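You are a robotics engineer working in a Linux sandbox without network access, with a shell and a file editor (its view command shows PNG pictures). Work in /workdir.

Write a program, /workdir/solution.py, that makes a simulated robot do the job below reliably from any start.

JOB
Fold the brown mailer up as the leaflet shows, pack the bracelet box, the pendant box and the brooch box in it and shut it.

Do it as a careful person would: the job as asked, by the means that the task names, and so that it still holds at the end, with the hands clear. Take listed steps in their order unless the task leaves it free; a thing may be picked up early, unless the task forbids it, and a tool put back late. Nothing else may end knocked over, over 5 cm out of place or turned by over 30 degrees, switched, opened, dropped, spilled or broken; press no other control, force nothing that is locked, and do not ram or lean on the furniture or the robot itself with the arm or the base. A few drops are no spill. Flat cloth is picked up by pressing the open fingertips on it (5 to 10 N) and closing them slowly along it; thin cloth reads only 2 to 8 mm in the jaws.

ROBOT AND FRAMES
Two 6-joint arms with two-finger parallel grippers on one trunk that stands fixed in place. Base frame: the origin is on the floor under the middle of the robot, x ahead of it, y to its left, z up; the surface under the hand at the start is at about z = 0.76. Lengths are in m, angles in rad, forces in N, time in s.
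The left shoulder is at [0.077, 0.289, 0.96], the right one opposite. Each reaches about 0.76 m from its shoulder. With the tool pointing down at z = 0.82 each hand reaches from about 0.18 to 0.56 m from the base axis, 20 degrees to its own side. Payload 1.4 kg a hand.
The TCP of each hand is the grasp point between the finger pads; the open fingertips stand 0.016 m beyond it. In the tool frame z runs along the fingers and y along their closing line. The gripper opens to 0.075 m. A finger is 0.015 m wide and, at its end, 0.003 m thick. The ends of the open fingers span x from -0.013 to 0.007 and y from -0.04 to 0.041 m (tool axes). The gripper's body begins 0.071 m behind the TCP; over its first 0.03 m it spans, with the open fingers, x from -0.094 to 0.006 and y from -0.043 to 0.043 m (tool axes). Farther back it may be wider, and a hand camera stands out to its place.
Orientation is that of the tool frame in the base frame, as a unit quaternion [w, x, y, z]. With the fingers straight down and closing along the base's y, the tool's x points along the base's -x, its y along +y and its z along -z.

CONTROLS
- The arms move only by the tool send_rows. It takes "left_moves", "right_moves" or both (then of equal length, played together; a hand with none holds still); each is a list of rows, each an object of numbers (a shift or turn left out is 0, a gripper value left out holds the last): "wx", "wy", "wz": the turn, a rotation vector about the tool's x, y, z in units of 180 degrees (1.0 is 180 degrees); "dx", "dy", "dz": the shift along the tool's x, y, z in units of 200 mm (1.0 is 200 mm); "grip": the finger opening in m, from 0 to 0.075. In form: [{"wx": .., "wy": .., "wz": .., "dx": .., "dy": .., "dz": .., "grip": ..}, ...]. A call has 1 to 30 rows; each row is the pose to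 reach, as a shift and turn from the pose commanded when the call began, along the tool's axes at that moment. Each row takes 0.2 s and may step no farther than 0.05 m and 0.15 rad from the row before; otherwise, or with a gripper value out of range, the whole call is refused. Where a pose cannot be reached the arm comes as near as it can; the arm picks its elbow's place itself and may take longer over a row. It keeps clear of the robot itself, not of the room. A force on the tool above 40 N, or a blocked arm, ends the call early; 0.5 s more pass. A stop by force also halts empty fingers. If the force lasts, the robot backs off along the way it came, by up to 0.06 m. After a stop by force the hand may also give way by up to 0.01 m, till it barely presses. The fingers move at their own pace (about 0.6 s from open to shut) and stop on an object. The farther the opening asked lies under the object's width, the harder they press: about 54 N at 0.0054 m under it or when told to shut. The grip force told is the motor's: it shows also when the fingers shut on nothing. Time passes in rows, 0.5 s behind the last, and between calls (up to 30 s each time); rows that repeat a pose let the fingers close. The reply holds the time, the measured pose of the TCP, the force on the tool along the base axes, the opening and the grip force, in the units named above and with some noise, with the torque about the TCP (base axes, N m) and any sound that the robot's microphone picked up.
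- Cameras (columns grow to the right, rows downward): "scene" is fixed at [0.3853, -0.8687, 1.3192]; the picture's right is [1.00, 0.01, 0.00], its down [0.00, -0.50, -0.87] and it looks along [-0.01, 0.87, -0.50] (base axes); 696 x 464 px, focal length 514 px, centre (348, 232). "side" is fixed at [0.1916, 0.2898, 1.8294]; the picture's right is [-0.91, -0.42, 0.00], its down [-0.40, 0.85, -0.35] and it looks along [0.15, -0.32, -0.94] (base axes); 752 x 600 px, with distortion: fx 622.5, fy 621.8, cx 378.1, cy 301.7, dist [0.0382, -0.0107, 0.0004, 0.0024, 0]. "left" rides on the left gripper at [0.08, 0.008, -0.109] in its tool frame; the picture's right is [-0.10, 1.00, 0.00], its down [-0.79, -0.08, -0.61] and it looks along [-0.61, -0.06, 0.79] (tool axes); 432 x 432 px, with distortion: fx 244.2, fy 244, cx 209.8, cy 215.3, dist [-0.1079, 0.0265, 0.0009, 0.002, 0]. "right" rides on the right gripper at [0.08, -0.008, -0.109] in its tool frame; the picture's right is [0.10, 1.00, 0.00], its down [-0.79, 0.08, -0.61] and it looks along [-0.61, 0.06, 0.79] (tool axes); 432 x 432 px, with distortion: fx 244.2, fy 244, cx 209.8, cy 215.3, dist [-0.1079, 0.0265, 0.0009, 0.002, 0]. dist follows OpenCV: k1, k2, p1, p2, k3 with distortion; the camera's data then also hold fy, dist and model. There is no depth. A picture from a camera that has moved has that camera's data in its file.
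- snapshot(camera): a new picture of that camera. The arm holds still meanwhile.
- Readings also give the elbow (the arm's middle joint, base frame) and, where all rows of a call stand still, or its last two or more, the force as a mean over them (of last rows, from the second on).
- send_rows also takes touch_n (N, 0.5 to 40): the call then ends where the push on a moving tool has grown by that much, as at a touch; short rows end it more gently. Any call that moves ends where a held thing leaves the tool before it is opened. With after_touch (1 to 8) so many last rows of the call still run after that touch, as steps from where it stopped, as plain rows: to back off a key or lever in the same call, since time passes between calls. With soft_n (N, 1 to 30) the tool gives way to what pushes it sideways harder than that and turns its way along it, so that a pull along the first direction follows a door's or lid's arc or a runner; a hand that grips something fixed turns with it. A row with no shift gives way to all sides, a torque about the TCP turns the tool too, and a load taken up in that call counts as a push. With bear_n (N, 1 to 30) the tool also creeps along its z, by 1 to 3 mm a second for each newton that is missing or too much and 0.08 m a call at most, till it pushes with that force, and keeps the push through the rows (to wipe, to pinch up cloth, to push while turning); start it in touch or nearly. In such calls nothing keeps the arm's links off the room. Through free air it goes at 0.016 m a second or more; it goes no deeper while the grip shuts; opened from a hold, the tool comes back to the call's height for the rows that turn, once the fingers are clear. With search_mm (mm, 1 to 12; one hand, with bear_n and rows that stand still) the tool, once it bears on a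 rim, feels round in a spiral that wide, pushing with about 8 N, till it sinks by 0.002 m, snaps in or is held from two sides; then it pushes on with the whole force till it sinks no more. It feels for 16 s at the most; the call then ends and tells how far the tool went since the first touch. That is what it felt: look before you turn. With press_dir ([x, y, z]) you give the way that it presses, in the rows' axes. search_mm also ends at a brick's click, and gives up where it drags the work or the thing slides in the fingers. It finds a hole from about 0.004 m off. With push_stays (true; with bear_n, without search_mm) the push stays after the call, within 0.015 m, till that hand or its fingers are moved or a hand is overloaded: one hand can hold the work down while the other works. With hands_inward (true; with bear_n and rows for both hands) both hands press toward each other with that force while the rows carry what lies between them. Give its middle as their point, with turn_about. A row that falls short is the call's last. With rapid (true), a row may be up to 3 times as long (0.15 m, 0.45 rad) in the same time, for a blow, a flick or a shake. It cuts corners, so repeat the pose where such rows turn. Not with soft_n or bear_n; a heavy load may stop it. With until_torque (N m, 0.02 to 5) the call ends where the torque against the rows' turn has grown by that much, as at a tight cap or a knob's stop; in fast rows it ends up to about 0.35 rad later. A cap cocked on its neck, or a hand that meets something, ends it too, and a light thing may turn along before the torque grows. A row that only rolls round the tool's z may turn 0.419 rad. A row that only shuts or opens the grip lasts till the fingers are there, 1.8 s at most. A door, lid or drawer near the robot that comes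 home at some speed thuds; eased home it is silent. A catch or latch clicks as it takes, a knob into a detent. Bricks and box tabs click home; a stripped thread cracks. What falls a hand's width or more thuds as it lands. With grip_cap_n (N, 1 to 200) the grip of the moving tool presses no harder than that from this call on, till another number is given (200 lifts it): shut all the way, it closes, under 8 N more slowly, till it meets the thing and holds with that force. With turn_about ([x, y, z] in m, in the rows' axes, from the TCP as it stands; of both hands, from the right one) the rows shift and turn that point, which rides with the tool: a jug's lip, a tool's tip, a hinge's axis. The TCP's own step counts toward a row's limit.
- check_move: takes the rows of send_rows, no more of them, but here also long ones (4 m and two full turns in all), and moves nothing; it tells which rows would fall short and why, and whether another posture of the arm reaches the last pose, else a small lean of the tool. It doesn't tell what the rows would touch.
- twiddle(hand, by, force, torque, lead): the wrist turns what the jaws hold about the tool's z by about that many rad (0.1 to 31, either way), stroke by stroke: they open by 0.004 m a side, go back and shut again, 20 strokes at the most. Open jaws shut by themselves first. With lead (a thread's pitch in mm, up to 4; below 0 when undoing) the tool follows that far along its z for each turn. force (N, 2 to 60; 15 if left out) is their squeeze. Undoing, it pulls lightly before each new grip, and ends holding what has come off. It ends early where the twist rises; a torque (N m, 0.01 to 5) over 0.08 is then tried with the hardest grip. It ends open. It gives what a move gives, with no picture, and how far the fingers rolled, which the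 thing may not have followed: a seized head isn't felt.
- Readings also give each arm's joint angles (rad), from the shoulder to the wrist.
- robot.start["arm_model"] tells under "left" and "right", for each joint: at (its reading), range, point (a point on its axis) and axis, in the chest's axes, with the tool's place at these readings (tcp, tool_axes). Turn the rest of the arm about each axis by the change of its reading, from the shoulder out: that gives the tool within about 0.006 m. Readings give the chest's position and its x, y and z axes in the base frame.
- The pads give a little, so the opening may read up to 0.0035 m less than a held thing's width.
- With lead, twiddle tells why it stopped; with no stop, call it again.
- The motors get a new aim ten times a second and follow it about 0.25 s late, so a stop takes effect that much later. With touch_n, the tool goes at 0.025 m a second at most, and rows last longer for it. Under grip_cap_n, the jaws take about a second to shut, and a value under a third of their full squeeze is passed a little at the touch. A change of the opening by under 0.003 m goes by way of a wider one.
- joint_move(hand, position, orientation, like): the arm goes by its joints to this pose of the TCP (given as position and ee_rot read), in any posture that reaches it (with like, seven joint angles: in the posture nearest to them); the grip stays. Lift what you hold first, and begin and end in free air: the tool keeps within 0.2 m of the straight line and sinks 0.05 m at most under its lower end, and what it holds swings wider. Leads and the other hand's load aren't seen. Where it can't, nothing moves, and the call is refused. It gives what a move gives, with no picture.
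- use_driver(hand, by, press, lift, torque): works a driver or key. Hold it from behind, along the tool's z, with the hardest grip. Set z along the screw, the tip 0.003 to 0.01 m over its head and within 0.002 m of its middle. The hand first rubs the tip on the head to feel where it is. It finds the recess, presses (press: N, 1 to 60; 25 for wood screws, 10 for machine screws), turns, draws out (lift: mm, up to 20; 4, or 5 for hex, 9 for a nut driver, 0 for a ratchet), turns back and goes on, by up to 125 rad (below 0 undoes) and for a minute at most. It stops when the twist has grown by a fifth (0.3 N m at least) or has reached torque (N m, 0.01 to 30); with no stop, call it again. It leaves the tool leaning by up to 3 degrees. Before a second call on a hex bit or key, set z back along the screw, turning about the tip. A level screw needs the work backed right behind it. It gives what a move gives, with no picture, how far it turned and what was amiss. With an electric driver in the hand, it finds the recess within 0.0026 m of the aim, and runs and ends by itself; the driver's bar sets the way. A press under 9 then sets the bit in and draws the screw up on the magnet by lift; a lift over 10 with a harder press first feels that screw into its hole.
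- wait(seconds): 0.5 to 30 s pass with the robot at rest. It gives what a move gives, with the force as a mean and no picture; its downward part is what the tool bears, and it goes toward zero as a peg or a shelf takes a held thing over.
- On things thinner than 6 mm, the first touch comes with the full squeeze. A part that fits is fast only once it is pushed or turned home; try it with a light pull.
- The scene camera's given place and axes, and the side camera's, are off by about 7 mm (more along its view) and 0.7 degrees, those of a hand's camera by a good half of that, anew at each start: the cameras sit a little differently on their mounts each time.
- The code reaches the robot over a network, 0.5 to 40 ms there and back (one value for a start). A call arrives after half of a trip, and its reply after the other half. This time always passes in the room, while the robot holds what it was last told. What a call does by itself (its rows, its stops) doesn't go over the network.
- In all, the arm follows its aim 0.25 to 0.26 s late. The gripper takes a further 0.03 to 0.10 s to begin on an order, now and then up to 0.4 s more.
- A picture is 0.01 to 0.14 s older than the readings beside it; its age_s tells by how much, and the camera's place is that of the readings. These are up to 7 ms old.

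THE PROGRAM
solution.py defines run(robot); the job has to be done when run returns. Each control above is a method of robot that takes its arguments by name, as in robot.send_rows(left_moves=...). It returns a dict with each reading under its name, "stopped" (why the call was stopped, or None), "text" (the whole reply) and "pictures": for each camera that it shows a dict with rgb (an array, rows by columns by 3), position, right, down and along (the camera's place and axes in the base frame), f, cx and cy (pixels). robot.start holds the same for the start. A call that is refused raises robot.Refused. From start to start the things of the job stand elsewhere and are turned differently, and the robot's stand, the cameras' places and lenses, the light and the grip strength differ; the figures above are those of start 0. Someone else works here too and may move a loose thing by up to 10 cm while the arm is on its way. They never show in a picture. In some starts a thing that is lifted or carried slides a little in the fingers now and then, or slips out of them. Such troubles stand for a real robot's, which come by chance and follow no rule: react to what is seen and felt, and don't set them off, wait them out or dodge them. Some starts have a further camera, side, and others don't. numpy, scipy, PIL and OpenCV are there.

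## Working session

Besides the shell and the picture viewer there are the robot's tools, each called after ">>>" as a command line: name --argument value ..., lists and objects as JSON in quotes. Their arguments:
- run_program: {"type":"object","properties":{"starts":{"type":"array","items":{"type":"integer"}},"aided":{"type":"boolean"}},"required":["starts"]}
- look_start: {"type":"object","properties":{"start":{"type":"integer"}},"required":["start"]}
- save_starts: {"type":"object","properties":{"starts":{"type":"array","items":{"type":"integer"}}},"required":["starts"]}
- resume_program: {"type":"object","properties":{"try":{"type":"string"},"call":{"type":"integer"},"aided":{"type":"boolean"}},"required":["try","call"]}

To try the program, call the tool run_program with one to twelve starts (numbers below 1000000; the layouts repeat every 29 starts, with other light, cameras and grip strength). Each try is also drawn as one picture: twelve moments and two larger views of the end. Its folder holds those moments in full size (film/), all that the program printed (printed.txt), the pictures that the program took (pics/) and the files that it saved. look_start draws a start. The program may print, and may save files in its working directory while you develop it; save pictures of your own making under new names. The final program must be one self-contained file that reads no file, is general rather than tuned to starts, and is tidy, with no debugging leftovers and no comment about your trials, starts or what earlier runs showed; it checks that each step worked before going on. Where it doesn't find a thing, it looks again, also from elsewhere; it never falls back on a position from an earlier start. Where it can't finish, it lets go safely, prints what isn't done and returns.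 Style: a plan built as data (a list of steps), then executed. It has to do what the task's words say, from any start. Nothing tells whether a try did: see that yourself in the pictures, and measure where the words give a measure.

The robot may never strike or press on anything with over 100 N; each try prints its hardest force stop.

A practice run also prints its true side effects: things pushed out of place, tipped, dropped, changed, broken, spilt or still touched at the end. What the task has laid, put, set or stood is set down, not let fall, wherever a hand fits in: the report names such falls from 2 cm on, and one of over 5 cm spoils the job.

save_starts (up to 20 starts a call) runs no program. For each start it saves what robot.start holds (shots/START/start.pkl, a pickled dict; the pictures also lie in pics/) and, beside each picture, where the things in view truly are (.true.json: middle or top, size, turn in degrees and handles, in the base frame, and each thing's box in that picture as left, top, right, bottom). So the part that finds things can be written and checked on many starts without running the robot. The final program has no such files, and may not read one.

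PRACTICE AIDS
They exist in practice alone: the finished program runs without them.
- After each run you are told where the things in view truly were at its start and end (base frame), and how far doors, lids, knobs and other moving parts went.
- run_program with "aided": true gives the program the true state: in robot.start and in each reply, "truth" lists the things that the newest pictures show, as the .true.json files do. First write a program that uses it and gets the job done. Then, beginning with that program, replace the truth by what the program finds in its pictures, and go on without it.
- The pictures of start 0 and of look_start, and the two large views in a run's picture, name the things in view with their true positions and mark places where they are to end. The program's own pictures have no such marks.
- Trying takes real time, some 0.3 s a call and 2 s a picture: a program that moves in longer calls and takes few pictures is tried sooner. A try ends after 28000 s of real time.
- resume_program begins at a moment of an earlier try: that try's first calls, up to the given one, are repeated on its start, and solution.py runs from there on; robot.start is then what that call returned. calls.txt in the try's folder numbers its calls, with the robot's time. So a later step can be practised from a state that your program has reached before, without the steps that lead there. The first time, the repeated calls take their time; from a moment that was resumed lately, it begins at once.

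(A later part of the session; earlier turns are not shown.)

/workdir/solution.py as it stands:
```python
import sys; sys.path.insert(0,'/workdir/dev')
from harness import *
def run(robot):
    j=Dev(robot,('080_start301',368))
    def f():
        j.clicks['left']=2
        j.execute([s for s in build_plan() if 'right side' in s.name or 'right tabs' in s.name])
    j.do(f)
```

```bash
cd /workdir; ls; ls dev src keep; wc -l src/*; cat dev/build.sh dev/mk.sh dev/final.py
```

```text
dev
keep
pics
runs
shots
solution.py
src
src_063
start0
tmp
dev:
__pycache__
avg.png
build.sh
cal
cal.pkl
calfit.py
calfit2.py
chk.pkl
common.py
crop.py
dry.py
dryall.sh
e_tmp.py
ed.py
edge.py
ends.py
evb.py
evl.py
exp1.py
f.sh
feas.py
final.py
fitcol.py
flat0.py
flow.py
flow1.py
harness.py
kin.py
last.sh
lk.py
maps.py
maps2.py
mk.sh
mkcal.py
mkset.py
models.pkl
o.sh
outs.sh
ov.py
poses.npy
q.py
rig0.py
s.sh
show.py
sol.py
t.sh
t1.py
t2.py
t3.py
t_cal.py
t_col.py
t_find.py
tips.py
tr.py
try.py
tt.py
vw.py
why.py

keep:
sol_079.py
src_079

src:
a_geom.py
b_card.py
c_vision.py
d_motion.py
e_strokes.py
f_look.py
g_job.py
h_plan.py
   207 src/a_geom.py
    92 src/b_card.py
   488 src/c_vision.py
   363 src/d_motion.py
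   277 src/e_strokes.py
   199 src/f_look.py
   522 src/g_job.py
    85 src/h_plan.py
  2233 total
cat /workdir/src/[a-z]_*.py > /workdir/dev/sol.py
# usage: mk.sh rundir state <<body
{ echo "import sys; sys.path.insert(0,'/workdir/dev')
from harness import *
def run(robot):
    j=Dev(robot,('$1',$2))
    def f():"; sed 's/^/        /'; echo "    j.do(f)"; } > /workdir/solution.py; sh /workdir/dev/build.sh
import glob,re,ast
parts=[open(p).read().strip('\n') for p in sorted(glob.glob('/workdir/src/[a-z]_*.py'))]
s='\n\n\n'.join(parts)+'\n'
s=s.replace('    def note(self, *a): pass\n\n','')
s=''.join(l for l in s.splitlines(True) if not re.search(r'self\.note\(|self\.cramp =|self\.fit = ',l))
t=ast.parse(s);open('/workdir/solution.py','w').write(s)
names=[n.name for n in ast.walk(t) if isinstance(n,(ast.FunctionDef,ast.ClassDef))]+[x.id for n in t.body if isinstance(n,ast.Assign) for g in n.targets for x in ast.walk(g) if isinstance(x,ast.Name)]+[a.asname or a.name for n in t.body if isinstance(n,(ast.Import,ast.ImportFrom)) for a in n.names]
print('unused:',[n for n in names if len(re.findall(r'\b'+n+r'\b',s))<2 and not n.startswith('__')],'lines',s.count('\n'),'long',[i+1 for i,l in enumerate(s.split('\n')) if len(l)>130])
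```

```bash
cd /workdir; cat src/h_plan.py; cat src/g_job.py
```

```text
# ---------------------------------------------------------------- the plan

@dataclass
class Step:
    name: str
    action: Callable
    subject: str
    done: Callable
    station: Station = None
    creases: tuple = ()  # those that the step may leave at any angle
    tries: int = 4
    vital: bool = True


def bent(low, high, *creases):
    """A test of whether these creases' angles add up to something between low and high."""
    return lambda job: low <= sum(job.angles[name] for name in creases) <= high


def wing_can_be_gripped(job):
    return job.angles["back wall"] > 60 or on_face("left lid wing", job.angles, 60, 212)[2] > 12


def wing_folded(side):
    """Once the lid is part of the way down, the side wall guides the wing."""
    return lambda job: (80 if job.lid_is_down() else 87) <= job.angles[f"{side} lid wing"] <= 120


def ears_folded(side):
    return lambda job: min(job.angles[f"{side} {end} ear"] for end in ("front", "back")) >= EAR_LEAST


def lid_is_clear(job):
    return bent(0, 80, "back wall", "lid")(job) or len(job.packed) == len(BOX_SIZES)


def is_shut(job):
    return on_face("lid", job.angles, PANELS["lid"].length, 0)[2] < 80


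def build_plan():
    plan = [
        Step("move the boxes out of the way", Job.clear_way, "", lambda job: job.erected() or not job.in_the_way(),
             tries=10, vital=False),
        Step("lift a lid wing", Job.crease_wing, "left", wing_can_be_gripped, FOR_BACK, ("left lid wing",)),
        Step("raise the back wall", Job.back_wall, "left", bent(72, 110, "back wall"), FOR_BACK,
             ("back wall", "lid", "left lid wing", "left back ear", "right back ear")),
        Step("raise the front wall", Job.front_wall, "left", bent(72, 110, "front wall"), FOR_FRONT,
             ("front wall", "left front ear", "right front ear"))]
    plan += [Step(f"fold the {side} ears in", Job.ears, side, ears_folded(side), FOR_FRONT,
                  (f"{side} front ear", f"{side} back ear")) for side in SIGN]
    for side in SIGN:
        creases = tuple(side_swings(side, 0, 0))
        plan += [
            Step(f"raise the {side} side", Job.raise_side, side, bent(40, 290, *creases),
                 FOR_RIGHT_EDGE if side == "right" else FOR_SIDES, creases),
            Step(f"roll the {side} side in", Job.roll_side, side, lambda job, side=side: side in job.standing_sides(),
                 FOR_SIDES, creases),
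            Step(f"click the {side} tabs home", Job.latch_side, side, lambda job, side=side: job.clicks[side] >= 2,
                 FOR_SIDES, creases, tries=2, vital=False)]
    plan += [Step("lean the lid back", Job.lean_lid, "right", lid_is_clear, FOR_LID, ("lid", "tuck flap"), tries=2, vital=False)]
    plan += [Step(f"pack the {name}", Job.pack, name, lambda job, name=name: name in job.packed, FOR_LID, tries=9)
             for name in BOX_SIZES]
    plan += [Step("push the boxes clear of the walls", Job.tidy, "left", lambda job: not job.jutting(), FOR_LID, vital=False)]
    plan += [Step("fold the tuck flap", Job.tuck_flap, "right", bent(52, 115, "tuck flap"), FOR_LID, ("lid", "tuck flap"))]
    plan += [Step(f"fold the {side} lid wing", Job.lid_wing, side, wing_folded(side), FOR_LID,
                  ("lid", "tuck flap", f"{side} lid wing")) for side in ("right", "left")]
    return plan + [Step("shut the lid", Job.shut, "right", is_shut, FOR_LID,
                        ("lid", "tuck flap", "left lid wing", "right lid wing"), tries=5)]


def run(robot):
    job, plan = Job(robot), build_plan()
    try:
        job.find_blank()
        job.survey()
        job.scan_table()
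        job.execute(plan)
    except Failed as failure:
        print(f"Giving up: {failure}.")
        job.withdraw()
    undone = [step.name for step in plan if not step.done(job)]
    print("Not done: " + "; ".join(undone) if undone else "The mailer is folded, packed and shut.")
# ---------------------------------------------------------------- the job

@dataclass
class Station:
    """Where the mailer has to lie for the hands to reach a piece of work."""
    place: tuple  # x, y and heading
    slack: float
    ground: list  # points of the mailer that need the table under them


FOR_BACK = Station((372, 124, 22), 18, [(216, 165, 0), (-50, 0, 0)])
FOR_FRONT = Station((424, 140, -3), 17, [(-144, 35, 0), (0, -145, 0)])
FOR_SIDES = Station((424, 140, -3), 30, [(-6, 261, 0), (-45, -75, 0)])
FOR_RIGHT_EDGE = Station((424, 140, -3), 70, [(-6, -261, 0)])
FOR_LID = Station((414, 120, 0), 12, [(-45, -75, 0)])
HANDY = np.array([450, -230])
EAR_LEAST = 74


class Job(Watcher):
    def __init__(self, robot):
        super().__init__(robot)
        self.set_aside = set()

    def note(self, *a): pass

    def follow_in_stages(self, stroke, cuts, **options):
        """Halts before each of these moments, so that the fingers and the arm catch up."""
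        for first, last in zip(cuts, cuts[1:]):
            self.follow(stroke, slice(first, last), **options)
            self.note(f"m{last}", stroke.side, stroke.poses[first:last][-1])

    def drag(self, goal):
        way = goal - self.place
        way /= max(1, norm(way[:2]) / 150, abs(way[2]) / 35)
        shifts = inv(self.frame) @ placed(*(self.place + np.outer(np.linspace(0, 1.15, 6), way)).T)
        holds = self.choose(*(dragging(side, shifts, self.angles) for side in SIGN))
        lengths = [norm(np.ptp(put(hold.poses, TIP), axis=0)) for hold in holds]
        for hold, force in zip(holds, 4 + 9 * np.divide(lengths, max(lengths))):
            self.press(hold, force)
            hold.forces = hold.forces[0] + .42 * force * unit(np.gradient(put(hold.poses, TIP), axis=0))
        self.glide({hold.side: (hold.poses, None, hold.forces) for hold in holds}, rest=2)
        self.let_go(*holds)
        self.place = self.place + way
        self.note("dragged")

    def pry(self, hold, stroke):
        """Lifts an edge a little and lets it sink gently, so that it stays proud of the table for the finger to get under."""
        side, inward = stroke.side, unit(stroke.forces[3])
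        self.press(hold, HOLD, -3 * inward)
        self.begin(stroke)
        height = self.feel_down(side, stroke.poses[1], 12)
        stroke = replace(stroke, poses=pose(p=height * EZ + 6 * self.whim * inward) @ stroke.poses)

        def along_edge(speed, *rows):
            out, up, push, bear = np.transpose(rows)
            self.move(side, pose(p=np.outer(up, EZ) - np.outer(out, inward)) @ stroke.poses[2],
                      forces=np.outer(push, inward) - np.outer(bear, EZ), speed=speed)

        along_edge(20, (5, 0, 0, 1.5), (0, 0, 2.5, 2), (0, 0, 4.5, 2))
        along_edge(8, (0, 1, 2.5, 0), (0, 4, 2, 0), (0, 8, 0, 0), (3, 8, 0, 0))
        self.note(f"nick {height:.1f}")
        along_edge(20, (5, 3, 0, 0), (5, 0, 0, 1.5), (0, 0, 2.5, 2), (0, 0, 7, 2))
        more = np.zeros(2)
        for _ in range(2):
            lack = (5, 3) - np.array([inward, -EZ]) @ self.read_force(side)
            self.note(f"lack {lack}")
            if lack.max() < 1:
                break
            more += np.clip(lack, 0, 3)
            along_edge(20, (0, 0, *more + (7, 2)))
        stroke.forces[3:6] += more[0] * inward
        self.follow(stroke, slice(3, 9), speed=25)
        self.note("pry", side, stroke.poses[8])
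        return stroke.after(8)

    def expect_card_in(self, side):
        if self.read_gap(side) < 1:
            raise Failed(f"the {side} hand has no card between its fingers")

    def sweep(self, stroke, dwell=5):
        self.begin(stroke)
        self.follow(stroke, slice(1, None))
        self.wait(dwell)
        self.note("top", stroke.side, stroke.poses[-1])
        self.move(stroke.side, stroke.poses[:6:-1])

    def crease_wing(self, side):
        name, pry = f"{side} lid wing", wing_creasing(side)
        spots = [(x, y * SIGN[side]) for x in (170, 150, 115, 90, 50) for y in (0, -40)]
        hold, pry = self.choose(holding(OTHER[side], spots, on=("lid", "back wall", "floor")), pry)
        caught = self.pry(hold, pry)
        self.follow(caught, slice(1, None), speed=40, rest=10)
        self.note("creased", side, caught.poses[-1])
        self.move(side, pose(p=np.outer((0, 20, 20), PANELS[name].out) + np.outer((0, 0, 25), EZ)) @ caught.poses[0])
        self.angles[name] = 28
        self.let_go(hold)
        self.note("off")

    def back_wall(self, side):
        name, lift = f"{side} lid wing", back_raising(side, self.angles)
        spots = [(x, y * SIGN[side]) for y in (0, -40) for x in (-28, -38, -48)]
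        hold, lift = self.choose(holding(OTHER[side], spots, lift.angles), lift)
        self.begin(lift)
        self.press(hold, 12)
        self.follow(lift, slice(1, 3), speed=50)
        self.grip(side, 0, 25)
        self.note("grip", side, lift.poses[2])
        self.expect_card_in(side)
        self.follow(lift, slice(3, 7), speed=50)
        self.note("m6", side, lift.poses[6])
        lift.forces[7:] += np.clip(lift.forces[6] - self.read_force(side), -6, 6)
        self.follow(lift, slice(7, 10), speed=50)
        self.grip(side, 0)
        self.note("m9", side, lift.poses[9])
        self.expect_card_in(side)
        self.bear(lift, 10, (-1, 0, -19))
        self.wait(5)
        self.note("top", side, lift.poses[10])
        self.follow(lift, slice(11, 14), speed=50, rest=8)
        self.note("back", side, lift.poses[13])
        self.follow(lift, slice(14, None))
        self.note("off")
        self.let_go(hold)
        self.angles.update({"back wall": 87, "lid": -15, name: 0, "left back ear": -40, "right back ear": -40})

    def front_wall(self, side):
        pry = front_raising(side)
        spots = [(x, y * SIGN[side]) for y in (0, -20, -50) for x in (24, 30)]
        hold, pry = self.choose(holding(OTHER[side], spots, pry.angles), pry)
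        caught = self.pry(hold, pry)
        self.follow(caught, slice(1, -1), speed=40, rest=1)
        if self.read_force(side)[2] > -3:
            raise Failed("the front wall slipped off the finger")
        self.bear(caught, -1, (3, 0, -20))
        self.wait(5)
        self.note("top", side, caught.poses[-1])
        self.move(side, [*caught.poses[:3:-1], pose(p=30 * EZ) @ caught.poses[4]])
        self.note("off")
        self.let_go(hold)
        self.angles.update({"front wall": 92, "left front ear": -30, "right front ear": -30})

    def ears(self, side):
        s = SIGN[side]
        sweeps = [ear_folding(side, end, self.angles) for end in ("back", "front")
                  if self.angles[f"{side} {end} ear"] < EAR_LEAST]
        hold, *sweeps = self.choose(holding(OTHER[side], [(x, -145 * s) for x in (0, -20)], on=(f"{OTHER[side]} outer wall",)), *sweeps)
        self.press(hold, 14)
        for sweep in sweeps:
            self.sweep(sweep, 4)
            self.move(side, sweep.poses[7] @ pose(p=-60 * EZ))
            self.note("off")
            self.angles.update(dict.fromkeys(sweep.angles, 88))
        self.let_go(hold)

    def raise_side(self, side):
        pry = side_raising(side)
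        hold, pry = self.choose(floor_holding(OTHER[side], pry.angles), pry)
        caught = self.pry(hold, pry)
        self.follow(caught, slice(1, None), speed=50)
        self.wait(4)
        self.note("top", side, caught.poses[-1])
        self.move(side, caught.poses[:0:-1])
        self.angles.update(side_swings(side, 38, 39, 39))
        self.let_go(hold)

    def roll_side(self, side):
        roll = side_rolling(side, self.angles)
        hold, roll = self.choose(floor_holding(OTHER[side], roll.angles), roll)
        self.press(hold, 15)
        self.begin(roll)
        self.latching, self.clicks[side] = side, 0
        self.follow_in_stages(roll, (1, 5, 9, 11), speed=40, rest=3)
        self.move(hold.side, hold.poses[0], forces=hold.forces[0] / 2)
        self.follow(roll, slice(11, None), speed=40, rest=3)
        self.note("rolled", hold.side)
        self.grip(side, 0)
        self.note("grip", side)
        self.angles.update({**side_swings(side, 90, 180), f"{side} front ear": 90, f"{side} back ear": 90})
        self.sink_tabs(side, roll.poses[-1])
        self.let_go(hold)

    def latch_side(self, side):
        roll = side_rolling(side, self.angles)
        astride, = self.choose(Stroke(side, roll.poses[:, -1:], roll.cost, 28, touches=roll.touches))
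        self.travel(side, pose(p=85 * EZ) @ astride.poses[0], 28)
        self.latching = side
        self.sink_tabs(side, astride.poses[0])

    def sink_tabs(self, side, astride):
        """Strokes a side wall downwards in a light pinch, which sinks its tabs into their slots, and presses it home."""
        for _ in range(2):
            self.grip(side, 24)
            self.move(side, pose(p=16 * EZ) @ astride)
            self.grip(side, 0, 5)
            self.move(side, pose(p=3 * EZ) @ astride, forces=-7 * EZ, speed=12, rest=1)
            self.note("slid", side)
            self.move(side, pose(p=6 * EZ) @ astride)
            if self.clicks[side] >= 2:
                break
        self.grip(side, 28)
        self.move(side, pose(p=[(0, -2 * SIGN[side], up) for up in (80, 80, 66)]) @ astride, (28, 0, 0))
        self.move(side, pose(p=(0, -2 * SIGN[side], 65)) @ astride, forces=-18 * EZ, speed=20, rest=4)
        self.note("seat", side)
        self.move(side, pose(p=[(0, -2 * SIGN[side], up) for up in (66, 90)]) @ astride)

    def clamp(self, hold):
        self.begin(hold)
        self.move(hold.side, hold.poses[1], rest=1)
        self.grip(hold.side, 0)
        self.note("grip", hold.side, hold.poses[1])
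        self.expect_card_in(hold.side)

    def unclamp(self, hold):
        self.grip(hold.side, 34)
        self.move(hold.side, hold.poses[-1] @ pose(p=-60 * EZ))

    def slide_tray(self, side, goal):
        shifts = inv(self.frame) @ placed(*np.linspace(self.place, goal, 5).T)
        hold, = self.choose(wall_holding(side, shifts))
        self.clamp(hold)
        self.follow(hold, slice(1, None), speed=40, rest=2)
        self.note("slid", side, hold.poses[-1])
        self.unclamp(hold)
        self.place = goal

    def lean_lid(self, side):
        """Bends the lid back by its flap, out of the way of the hand that packs."""
        lid = np.r_[np.linspace(self.angles["lid"], -46, 5)[1:], -32, -20]
        flap = np.interp(lid, (-46, -20), (30, 10))
        hold, bend = self.choose(wall_holding(OTHER[side]), flap_twisting(side, self.angles, lid, flap))
        self.clamp(hold)
        self.clamp(bend)
        self.follow(bend, slice(2, 6), speed=40, rest=10)
        self.follow(bend, slice(6, None), speed=40)
        self.angles.update({"lid": lid[-1], "tuck flap": flap[-1]})
        self.unclamp(bend)
        self.unclamp(hold)

    def tuck_flap(self, side):
        """Twists the flap far over, then bends the lid forward by it, so that the lid springs back upright."""
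        upright = 90 - self.angles["back wall"]
        lid = np.r_[np.linspace(self.angles["lid"], upright - 36, 7)[1:], upright + np.array([-25, -10, 10, 29, 15, 0])]
        flap = np.r_[np.linspace(self.angles["tuck flap"], 124, 7)[1:], 95, 76, 80, 82, 77, 70]
        hold, twist = self.choose(wall_holding(OTHER[side], swings={"lid": 0, "tuck flap": 76}),
                                  flap_twisting(side, self.angles, lid, flap))
        self.clamp(hold)
        self.clamp(twist)
        self.follow(twist, slice(2, 8), speed=40, rest=15)
        self.note("top", side, twist.poses[7])
        self.follow(twist, slice(8, 10), speed=40)
        self.angles.update({"lid": lid[7], "tuck flap": flap[7]})
        self.unclamp(hold)
        self.stand_by(hold.side)
        self.follow(twist, slice(10, 12), speed=40, rest=10)
        self.note("forward", side, twist.poses[11])
        self.follow(twist, slice(12, None), speed=40)
        self.unclamp(twist)
        self.angles.update({"lid": lid[-1], "tuck flap": flap[-1]})

    def lid_wing(self, side):
        """One hand bears down on the upright lid through its flap while the other rolls a wing over."""
        lid = 90 - self.angles["back wall"]
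        upright = {"lid": lid, "tuck flap": self.angles["tuck flap"] + .5 * (lid - self.angles["lid"])}
        hold, roll = self.choose(flap_twisting(OTHER[side], self.angles, *upright.values()),
                                 wing_rolling(side, {**self.angles, **upright}))
        self.clamp(hold)
        self.move(hold.side, hold.poses[2], forces=-6 * EZ, speed=30, rest=2)
        self.angles.update(upright)
        self.note("held", hold.side, hold.poses[2])
        self.begin(roll)
        self.follow_in_stages(roll, (1, 8, None), speed=40)
        self.wait(4)
        self.note("dwelt", side)
        self.follow(roll, slice(None, 7, -1), speed=40)
        self.move(side, pose(p=np.outer((25, 60), SIGN[side] * EY)) @ roll.poses[8])
        self.move(hold.side, hold.poses[2])
        self.note("off")
        self.unclamp(hold)
        self.angles[f"{side} lid wing"] = 98

    def lead_flap_in(self, tuck, press):
        self.clamp(tuck)
        self.follow(tuck, slice(2, 7), speed=30)
        self.note("m7", tuck.side, tuck.poses[6])
        self.angles.update({name: swing[6] for name, swing in tuck.angles.items()})
        self.begin(press)
        self.follow(press, 1, speed=20, rest=3)
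        self.note("on", press.side, press.poses[1])
        self.glide({tuck.side: (tuck.poses[7:], None, tuck.forces[7:]), press.side: (press.poses[2:6], None, press.forces[2:6])},
                   speed=20, rest=2)
        self.note("held", press.side, press.poses[5])
        self.follow(press, slice(6, 9), speed=30, rest=2)
        self.note("hopped", press.side, press.poses[8])
        if self.read_force(press.side)[2] < -14:
            self.follow(press, 7)
            self.stand_by(press.side)
            self.follow(tuck, slice(9, 3, -1), speed=30)
            raise Failed("the lid has caught on a wall")
        self.grip(tuck.side, 9)
        self.move(tuck.side, tuck.poses[-1] @ pose(p=-55 * EZ), speed=30)

    def shut(self, side):
        """One hand leads the flap in behind the front wall; the other bears on the lid and presses it home."""
        press, = self.choose(lid_pressing(OTHER[side], self.angles))
        if self.angles["back wall"] + self.angles["lid"] < 158 or self.angles["tuck flap"] < 82:
            self.lead_flap_in(*self.choose(flap_tucking(side, self.angles)), press)
        else:
            self.begin(press.after(7))
        self.follow(press, slice(9, None), speed=25, rest=12, touch_n=22)
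        self.note("pressed", press.side, press.poses[-1])
        self.move(press.side, pose(p=45 * EZ) @ press.poses[-1], speed=30)
        self.angles.update({"back wall": 90, "lid": 90, "tuck flap": 90})

    # ------------------------------------------------------------ the boxes

    def lower(self, side, goal, slack):
        """Takes a hand down to a pose, or until it touches something not more than `slack` above it."""
        try:
            self.move(side, goal, speed=25, touch_n=12)
        except Failed:
            if self.hand(side)[2, 3] - goal[2, 3] > slack:
                raise

    def plan_carry(self, name, targets, costs, lift, limit):
        for side in ("right", "left"):
            with suppress(Failed):
                return self.choose(carrying(side, name, inv(self.frame) @ self.boxes[name], targets, costs, lift), limit=limit)[0]
        return None

    def carry(self, name, stroke):
        """Takes a last look at a box from just above it, picks it up and sets it down."""
        side, planned = stroke.side, self.boxes[name]
        if side == "left":
            self.park("right")
        self.travel(side, stroke.poses[0], WIDE, rest=2)
        if not (self.at_tray(name) or self.spot(name, [self.view(side)], 150)):
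            self.search_box(name)
        moved = inv(planned) @ self.boxes[name]
        self.note(f"moved {moved[:2, 3]} {compass(moved[:, 0]):.0f}")
        if norm(moved[:2, 3]) > 15 or abs(compass(moved[:, 0])) > 10 or norm((self.hand(side) - stroke.poses[0])[:, 3]) > 20:
            raise Failed(f"the {name} is no longer where it was")
        stroke.poses[:3] = inv(self.frame) @ self.boxes[name] @ inv(planned) @ self.frame @ stroke.poses[:3]
        self.move(side, pose(p=24 * EZ) @ stroke.poses[1], stroke.gaps[1])
        self.lower(side, stroke.poses[1], 7)
        self.grip(side, 0, 30)
        self.note("grip", side, stroke.poses[1])
        if not self.holds_box(side, name):
            raise Failed(f"the fingers have missed the {name}")
        self.carried[side] = name, inv(self.frame @ stroke.poses[1]) @ self.boxes.pop(name)
        try:
            self.move(side, stroke.poses[2])
            self.set_down(side, stroke.poses[3], stroke.poses[5])
        except Failed:
            if side in self.carried and self.holds_box(side, name):
                self.move(side, pose(p=30 * EZ) @ self.hand(side))
                self.set_down(side, stroke.poses[2], stroke.poses[1])
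            raise
        finally:
            self.carried.clear()

    def holds_box(self, side, name):
        return -7 < self.read_gap(side) - BOX_SIZES[name][1] < 4

    def set_down(self, side, above, goal):
        name, held = self.carried[side]
        self.travel(side, above, 0)
        self.move(side, pose(p=28 * EZ) @ goal)
        if not self.holds_box(side, name):
            raise Failed(f"the {name} has slipped out of the fingers")
        self.lower(side, goal, 26)
        self.note("grip down", side, goal)
        self.carried.clear()
        self.boxes[name] = self.frame @ goal @ held
        self.grip(side, BOX_SIZES[name][1] + 6)
        self.move(side, above)

    def elbow_room(self, name, places, route):
        """How far a box at each of these places is from the other boxes and from the mailer on its route."""
        rim = put(lying(name, *places.T)[:, None], box_points(name)) * (1, 1, 0) + (TABLE + 1) * EZ
        angles = self.angles if self.erected() else {}
        rooms = [card_distance(put(inv(placed(*place)), rim), angles) for place in route]
        if not self.erected():
            rooms.append(norm(put(inv(placed(*route[-1])), rim) - (-6, -282, 0)) - 38)
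        others = [distance_to_box(rim, *other) for other in self.boxes.items() if other[0] != name]
        return np.min(rooms, (0, 2)), np.min(others + [np.full(rim.shape[:2], 99)], (0, 2))

    def put_aside(self, name, route):
        """Moves a box to a bare part of the table from which it is easy to pack."""
        places = choices(range(280, 620, 20), range(-380, -100, 20), range(5, 180, 15)).T
        x, y, yaw = places.T
        card, others = self.elbow_room(name, places, route)
        rim = put(lying(name, x, y, yaw)[:, None], box_points(name))[..., :2]
        clutter = KDTree(TABLE_GRID[~self.bare, :2]).query(rim)[0].min(1)
        costs = (tight(card, 25, 45) + tight(others, 22, 40) + tight(clutter, 8, 25)
                 + (np.hypot(x - HANDY[0], y - HANDY[1]) / 250) ** 2 + .6 * np.sin(np.radians(yaw - 50)) ** 2)
        best = np.concatenate([np.flatnonzero(yaw == each)[np.argsort(costs[yaw == each])[:2]] for each in np.unique(yaw)])
        best = best[costs[best] < 4]
        stroke = len(best) and self.plan_carry(name, inv(self.frame) @ lying(name, *places[best].T), 2 * costs[best], 55, 2.5)
        if stroke:
            self.carry(name, stroke)
        else:
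            self.pull(name, route)

    def pull(self, name, route):
        """Draws a box that cannot be gripped where it lies into the open, with the fingertips on its top."""
        where = self.boxes[name]
        bearing, length = choices(range(0, 360, 20), (50, 80, 110))
        ways = spin(turn(EZ, bearing), np.outer(length, EX))
        places = np.r_[where[:2, 3], compass(where[:, 0])] + ways
        rooms = [np.minimum(*self.elbow_room(name, places - share * ways, route[:1])) for share in (0, .5)]
        way = ways[(tight(rooms[0], 15, 35) + tight(rooms[1], 0, 10) + norm(places[:, :2] - HANDY) / 60).argmin()]
        stroke, = self.choose(pulling("right", name, *put(inv(self.frame), where[:3, 3] + np.outer((0, 1), way))))
        self.begin(stroke)
        self.follow(stroke, slice(1, 4), speed=40)
        self.note("pulled", stroke.side, stroke.poses[3])
        self.follow(stroke, slice(4, None))
        self.boxes[name] = pose(p=way) @ where
        self.aim_camera(stroke.side, put(inv(self.frame), where[:3, 3] + way), 180 - self.place[2], 25, 300)
        if not self.spot(name, [self.view(stroke.side)], 150):
            self.search_box(name)

    def in_the_way(self):
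        route = self.route()
        return [name for name, where in self.boxes.items()
                if self.elbow_room(name, np.array([[*where[:2, 3], compass(where[:, 0])]]), route)[0] < 12]

    def route(self):
        stations = [FOR_BACK, FOR_FRONT, FOR_SIDES][sum(self.angles[f"{end} wall"] > 60 for end in ("front", "back")):]
        stops = [self.place, *map(self.on_table, stations)]
        return np.concatenate([np.linspace(first, last, 5) for first, last in zip(stops, stops[1:])])

    def clear_way(self, _):
        self.put_aside(min(self.in_the_way(), key=lambda name: self.boxes[name][1, 3]), self.route())

    def pack(self, name):
        if name not in self.boxes:
            self.search_box(name)
        stroke = self.plan_carry(name, *berths(name, self.packed), 105, 6 if self.at_tray(name) or name in self.set_aside else 3.6)
        if stroke:
            self.carry(name, stroke)
        else:
            self.put_aside(name, [self.place])
            self.set_aside.add(name)

    def jutting(self):
        """For each packed box that lies where the lid's wings or flap come down, the way to push it."""
        ways = {}
        for name, where in self.packed.items():
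            for inward, limit in ((EX, 57), (EY, 82.5), (-EY, 82.5)):
                excess = -(box_corners(name, where) @ inward).min() - limit
                if excess > 0:
                    ways[name] = (excess + 6) * inward
        return ways

    def tidy(self, side):
        name, way = max(self.jutting().items(), key=lambda each: norm(each[1]))
        stroke, = self.choose(nudging(side, name, self.packed[name], way), limit=6)
        self.park(OTHER[side])
        self.begin(stroke)
        self.lower(side, stroke.poses[1], 8)
        self.follow(stroke, slice(2, None), speed=30)
        self.packed[name] = pose(p=way) @ self.packed[name]

    # ------------------------------------------------------------ working through the plan

    def on_table(self, station):
        """The station's place, moved in from the table's edges as far as needed."""
        place = station.place
        for *normal, offset in self.table_edges:
            lack = offset + 18 - (put(placed(*place), station.ground)[:, :2] @ normal).min()
            place = place + max(lack, 0) * np.r_[normal, 0]
        return place

    def go_to(self, station, slack):
        goal = self.on_table(station)
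        wings_in_the_way = self.angles["right lid wing"] > 60 and self.angles["back wall"] + self.angles["lid"] > 105
        for _ in range(0 if wings_in_the_way else 4):
            way = goal - self.place
            if max(norm(way[:2]), 4.5 * abs(way[2])) < slack and self.table_room(put(self.frame, station.ground)).min() > 8:
                break
            if self.standing_sides():
                self.slide_tray(self.standing_sides()[0], goal)
            else:
                self.drag(goal)
            self.look()

    def withdraw(self):
        """Lets go of everything and backs the hands away, the one that holds the mailer down last."""
        for side in sorted(SIGN, key=lambda side: -self.arms[side].force[2]):
            with suppress(Failed):
                here = self.hand(side)
                if self.crowding(side, (self.frame @ here)[None], self.read_gap(side), spare=25)[0][0] > 0:
                    self.move(side, here)
                    self.grip(side, min(self.read_gap(side) + 12, WIDE))
                    self.move(side, pose(p=8 * EZ) @ here @ pose(p=-70 * EZ), speed=40)

    def attempt(self, step, again):
        try:
            if step.station:
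                self.go_to(step.station, 10 if again else step.station.slack)
            self.note(f"## {step.name}")
            if not step.done(self):
                step.action(self, step.subject)
            self.whim = 0
        except Failed as failure:
            self.whim += .3
            print(f"Trouble while trying to {step.name}: {failure}.")
            self.withdraw()
        self.look(step.creases)

    def execute(self, plan):
        """Always works on the first step whose result is not there, so that a step that came undone is repeated."""
        tries = Counter()
        while step := next((step for step in plan if not step.done(self)), None):
            tries[step.name] += 1
            if tries[step.name] <= step.tries:
                self.attempt(step, tries[step.name] > 1)
            elif step.vital:
                raise Failed(f"could not {step.name}")
            else:
                plan = [other for other in plan if other is not step]
```

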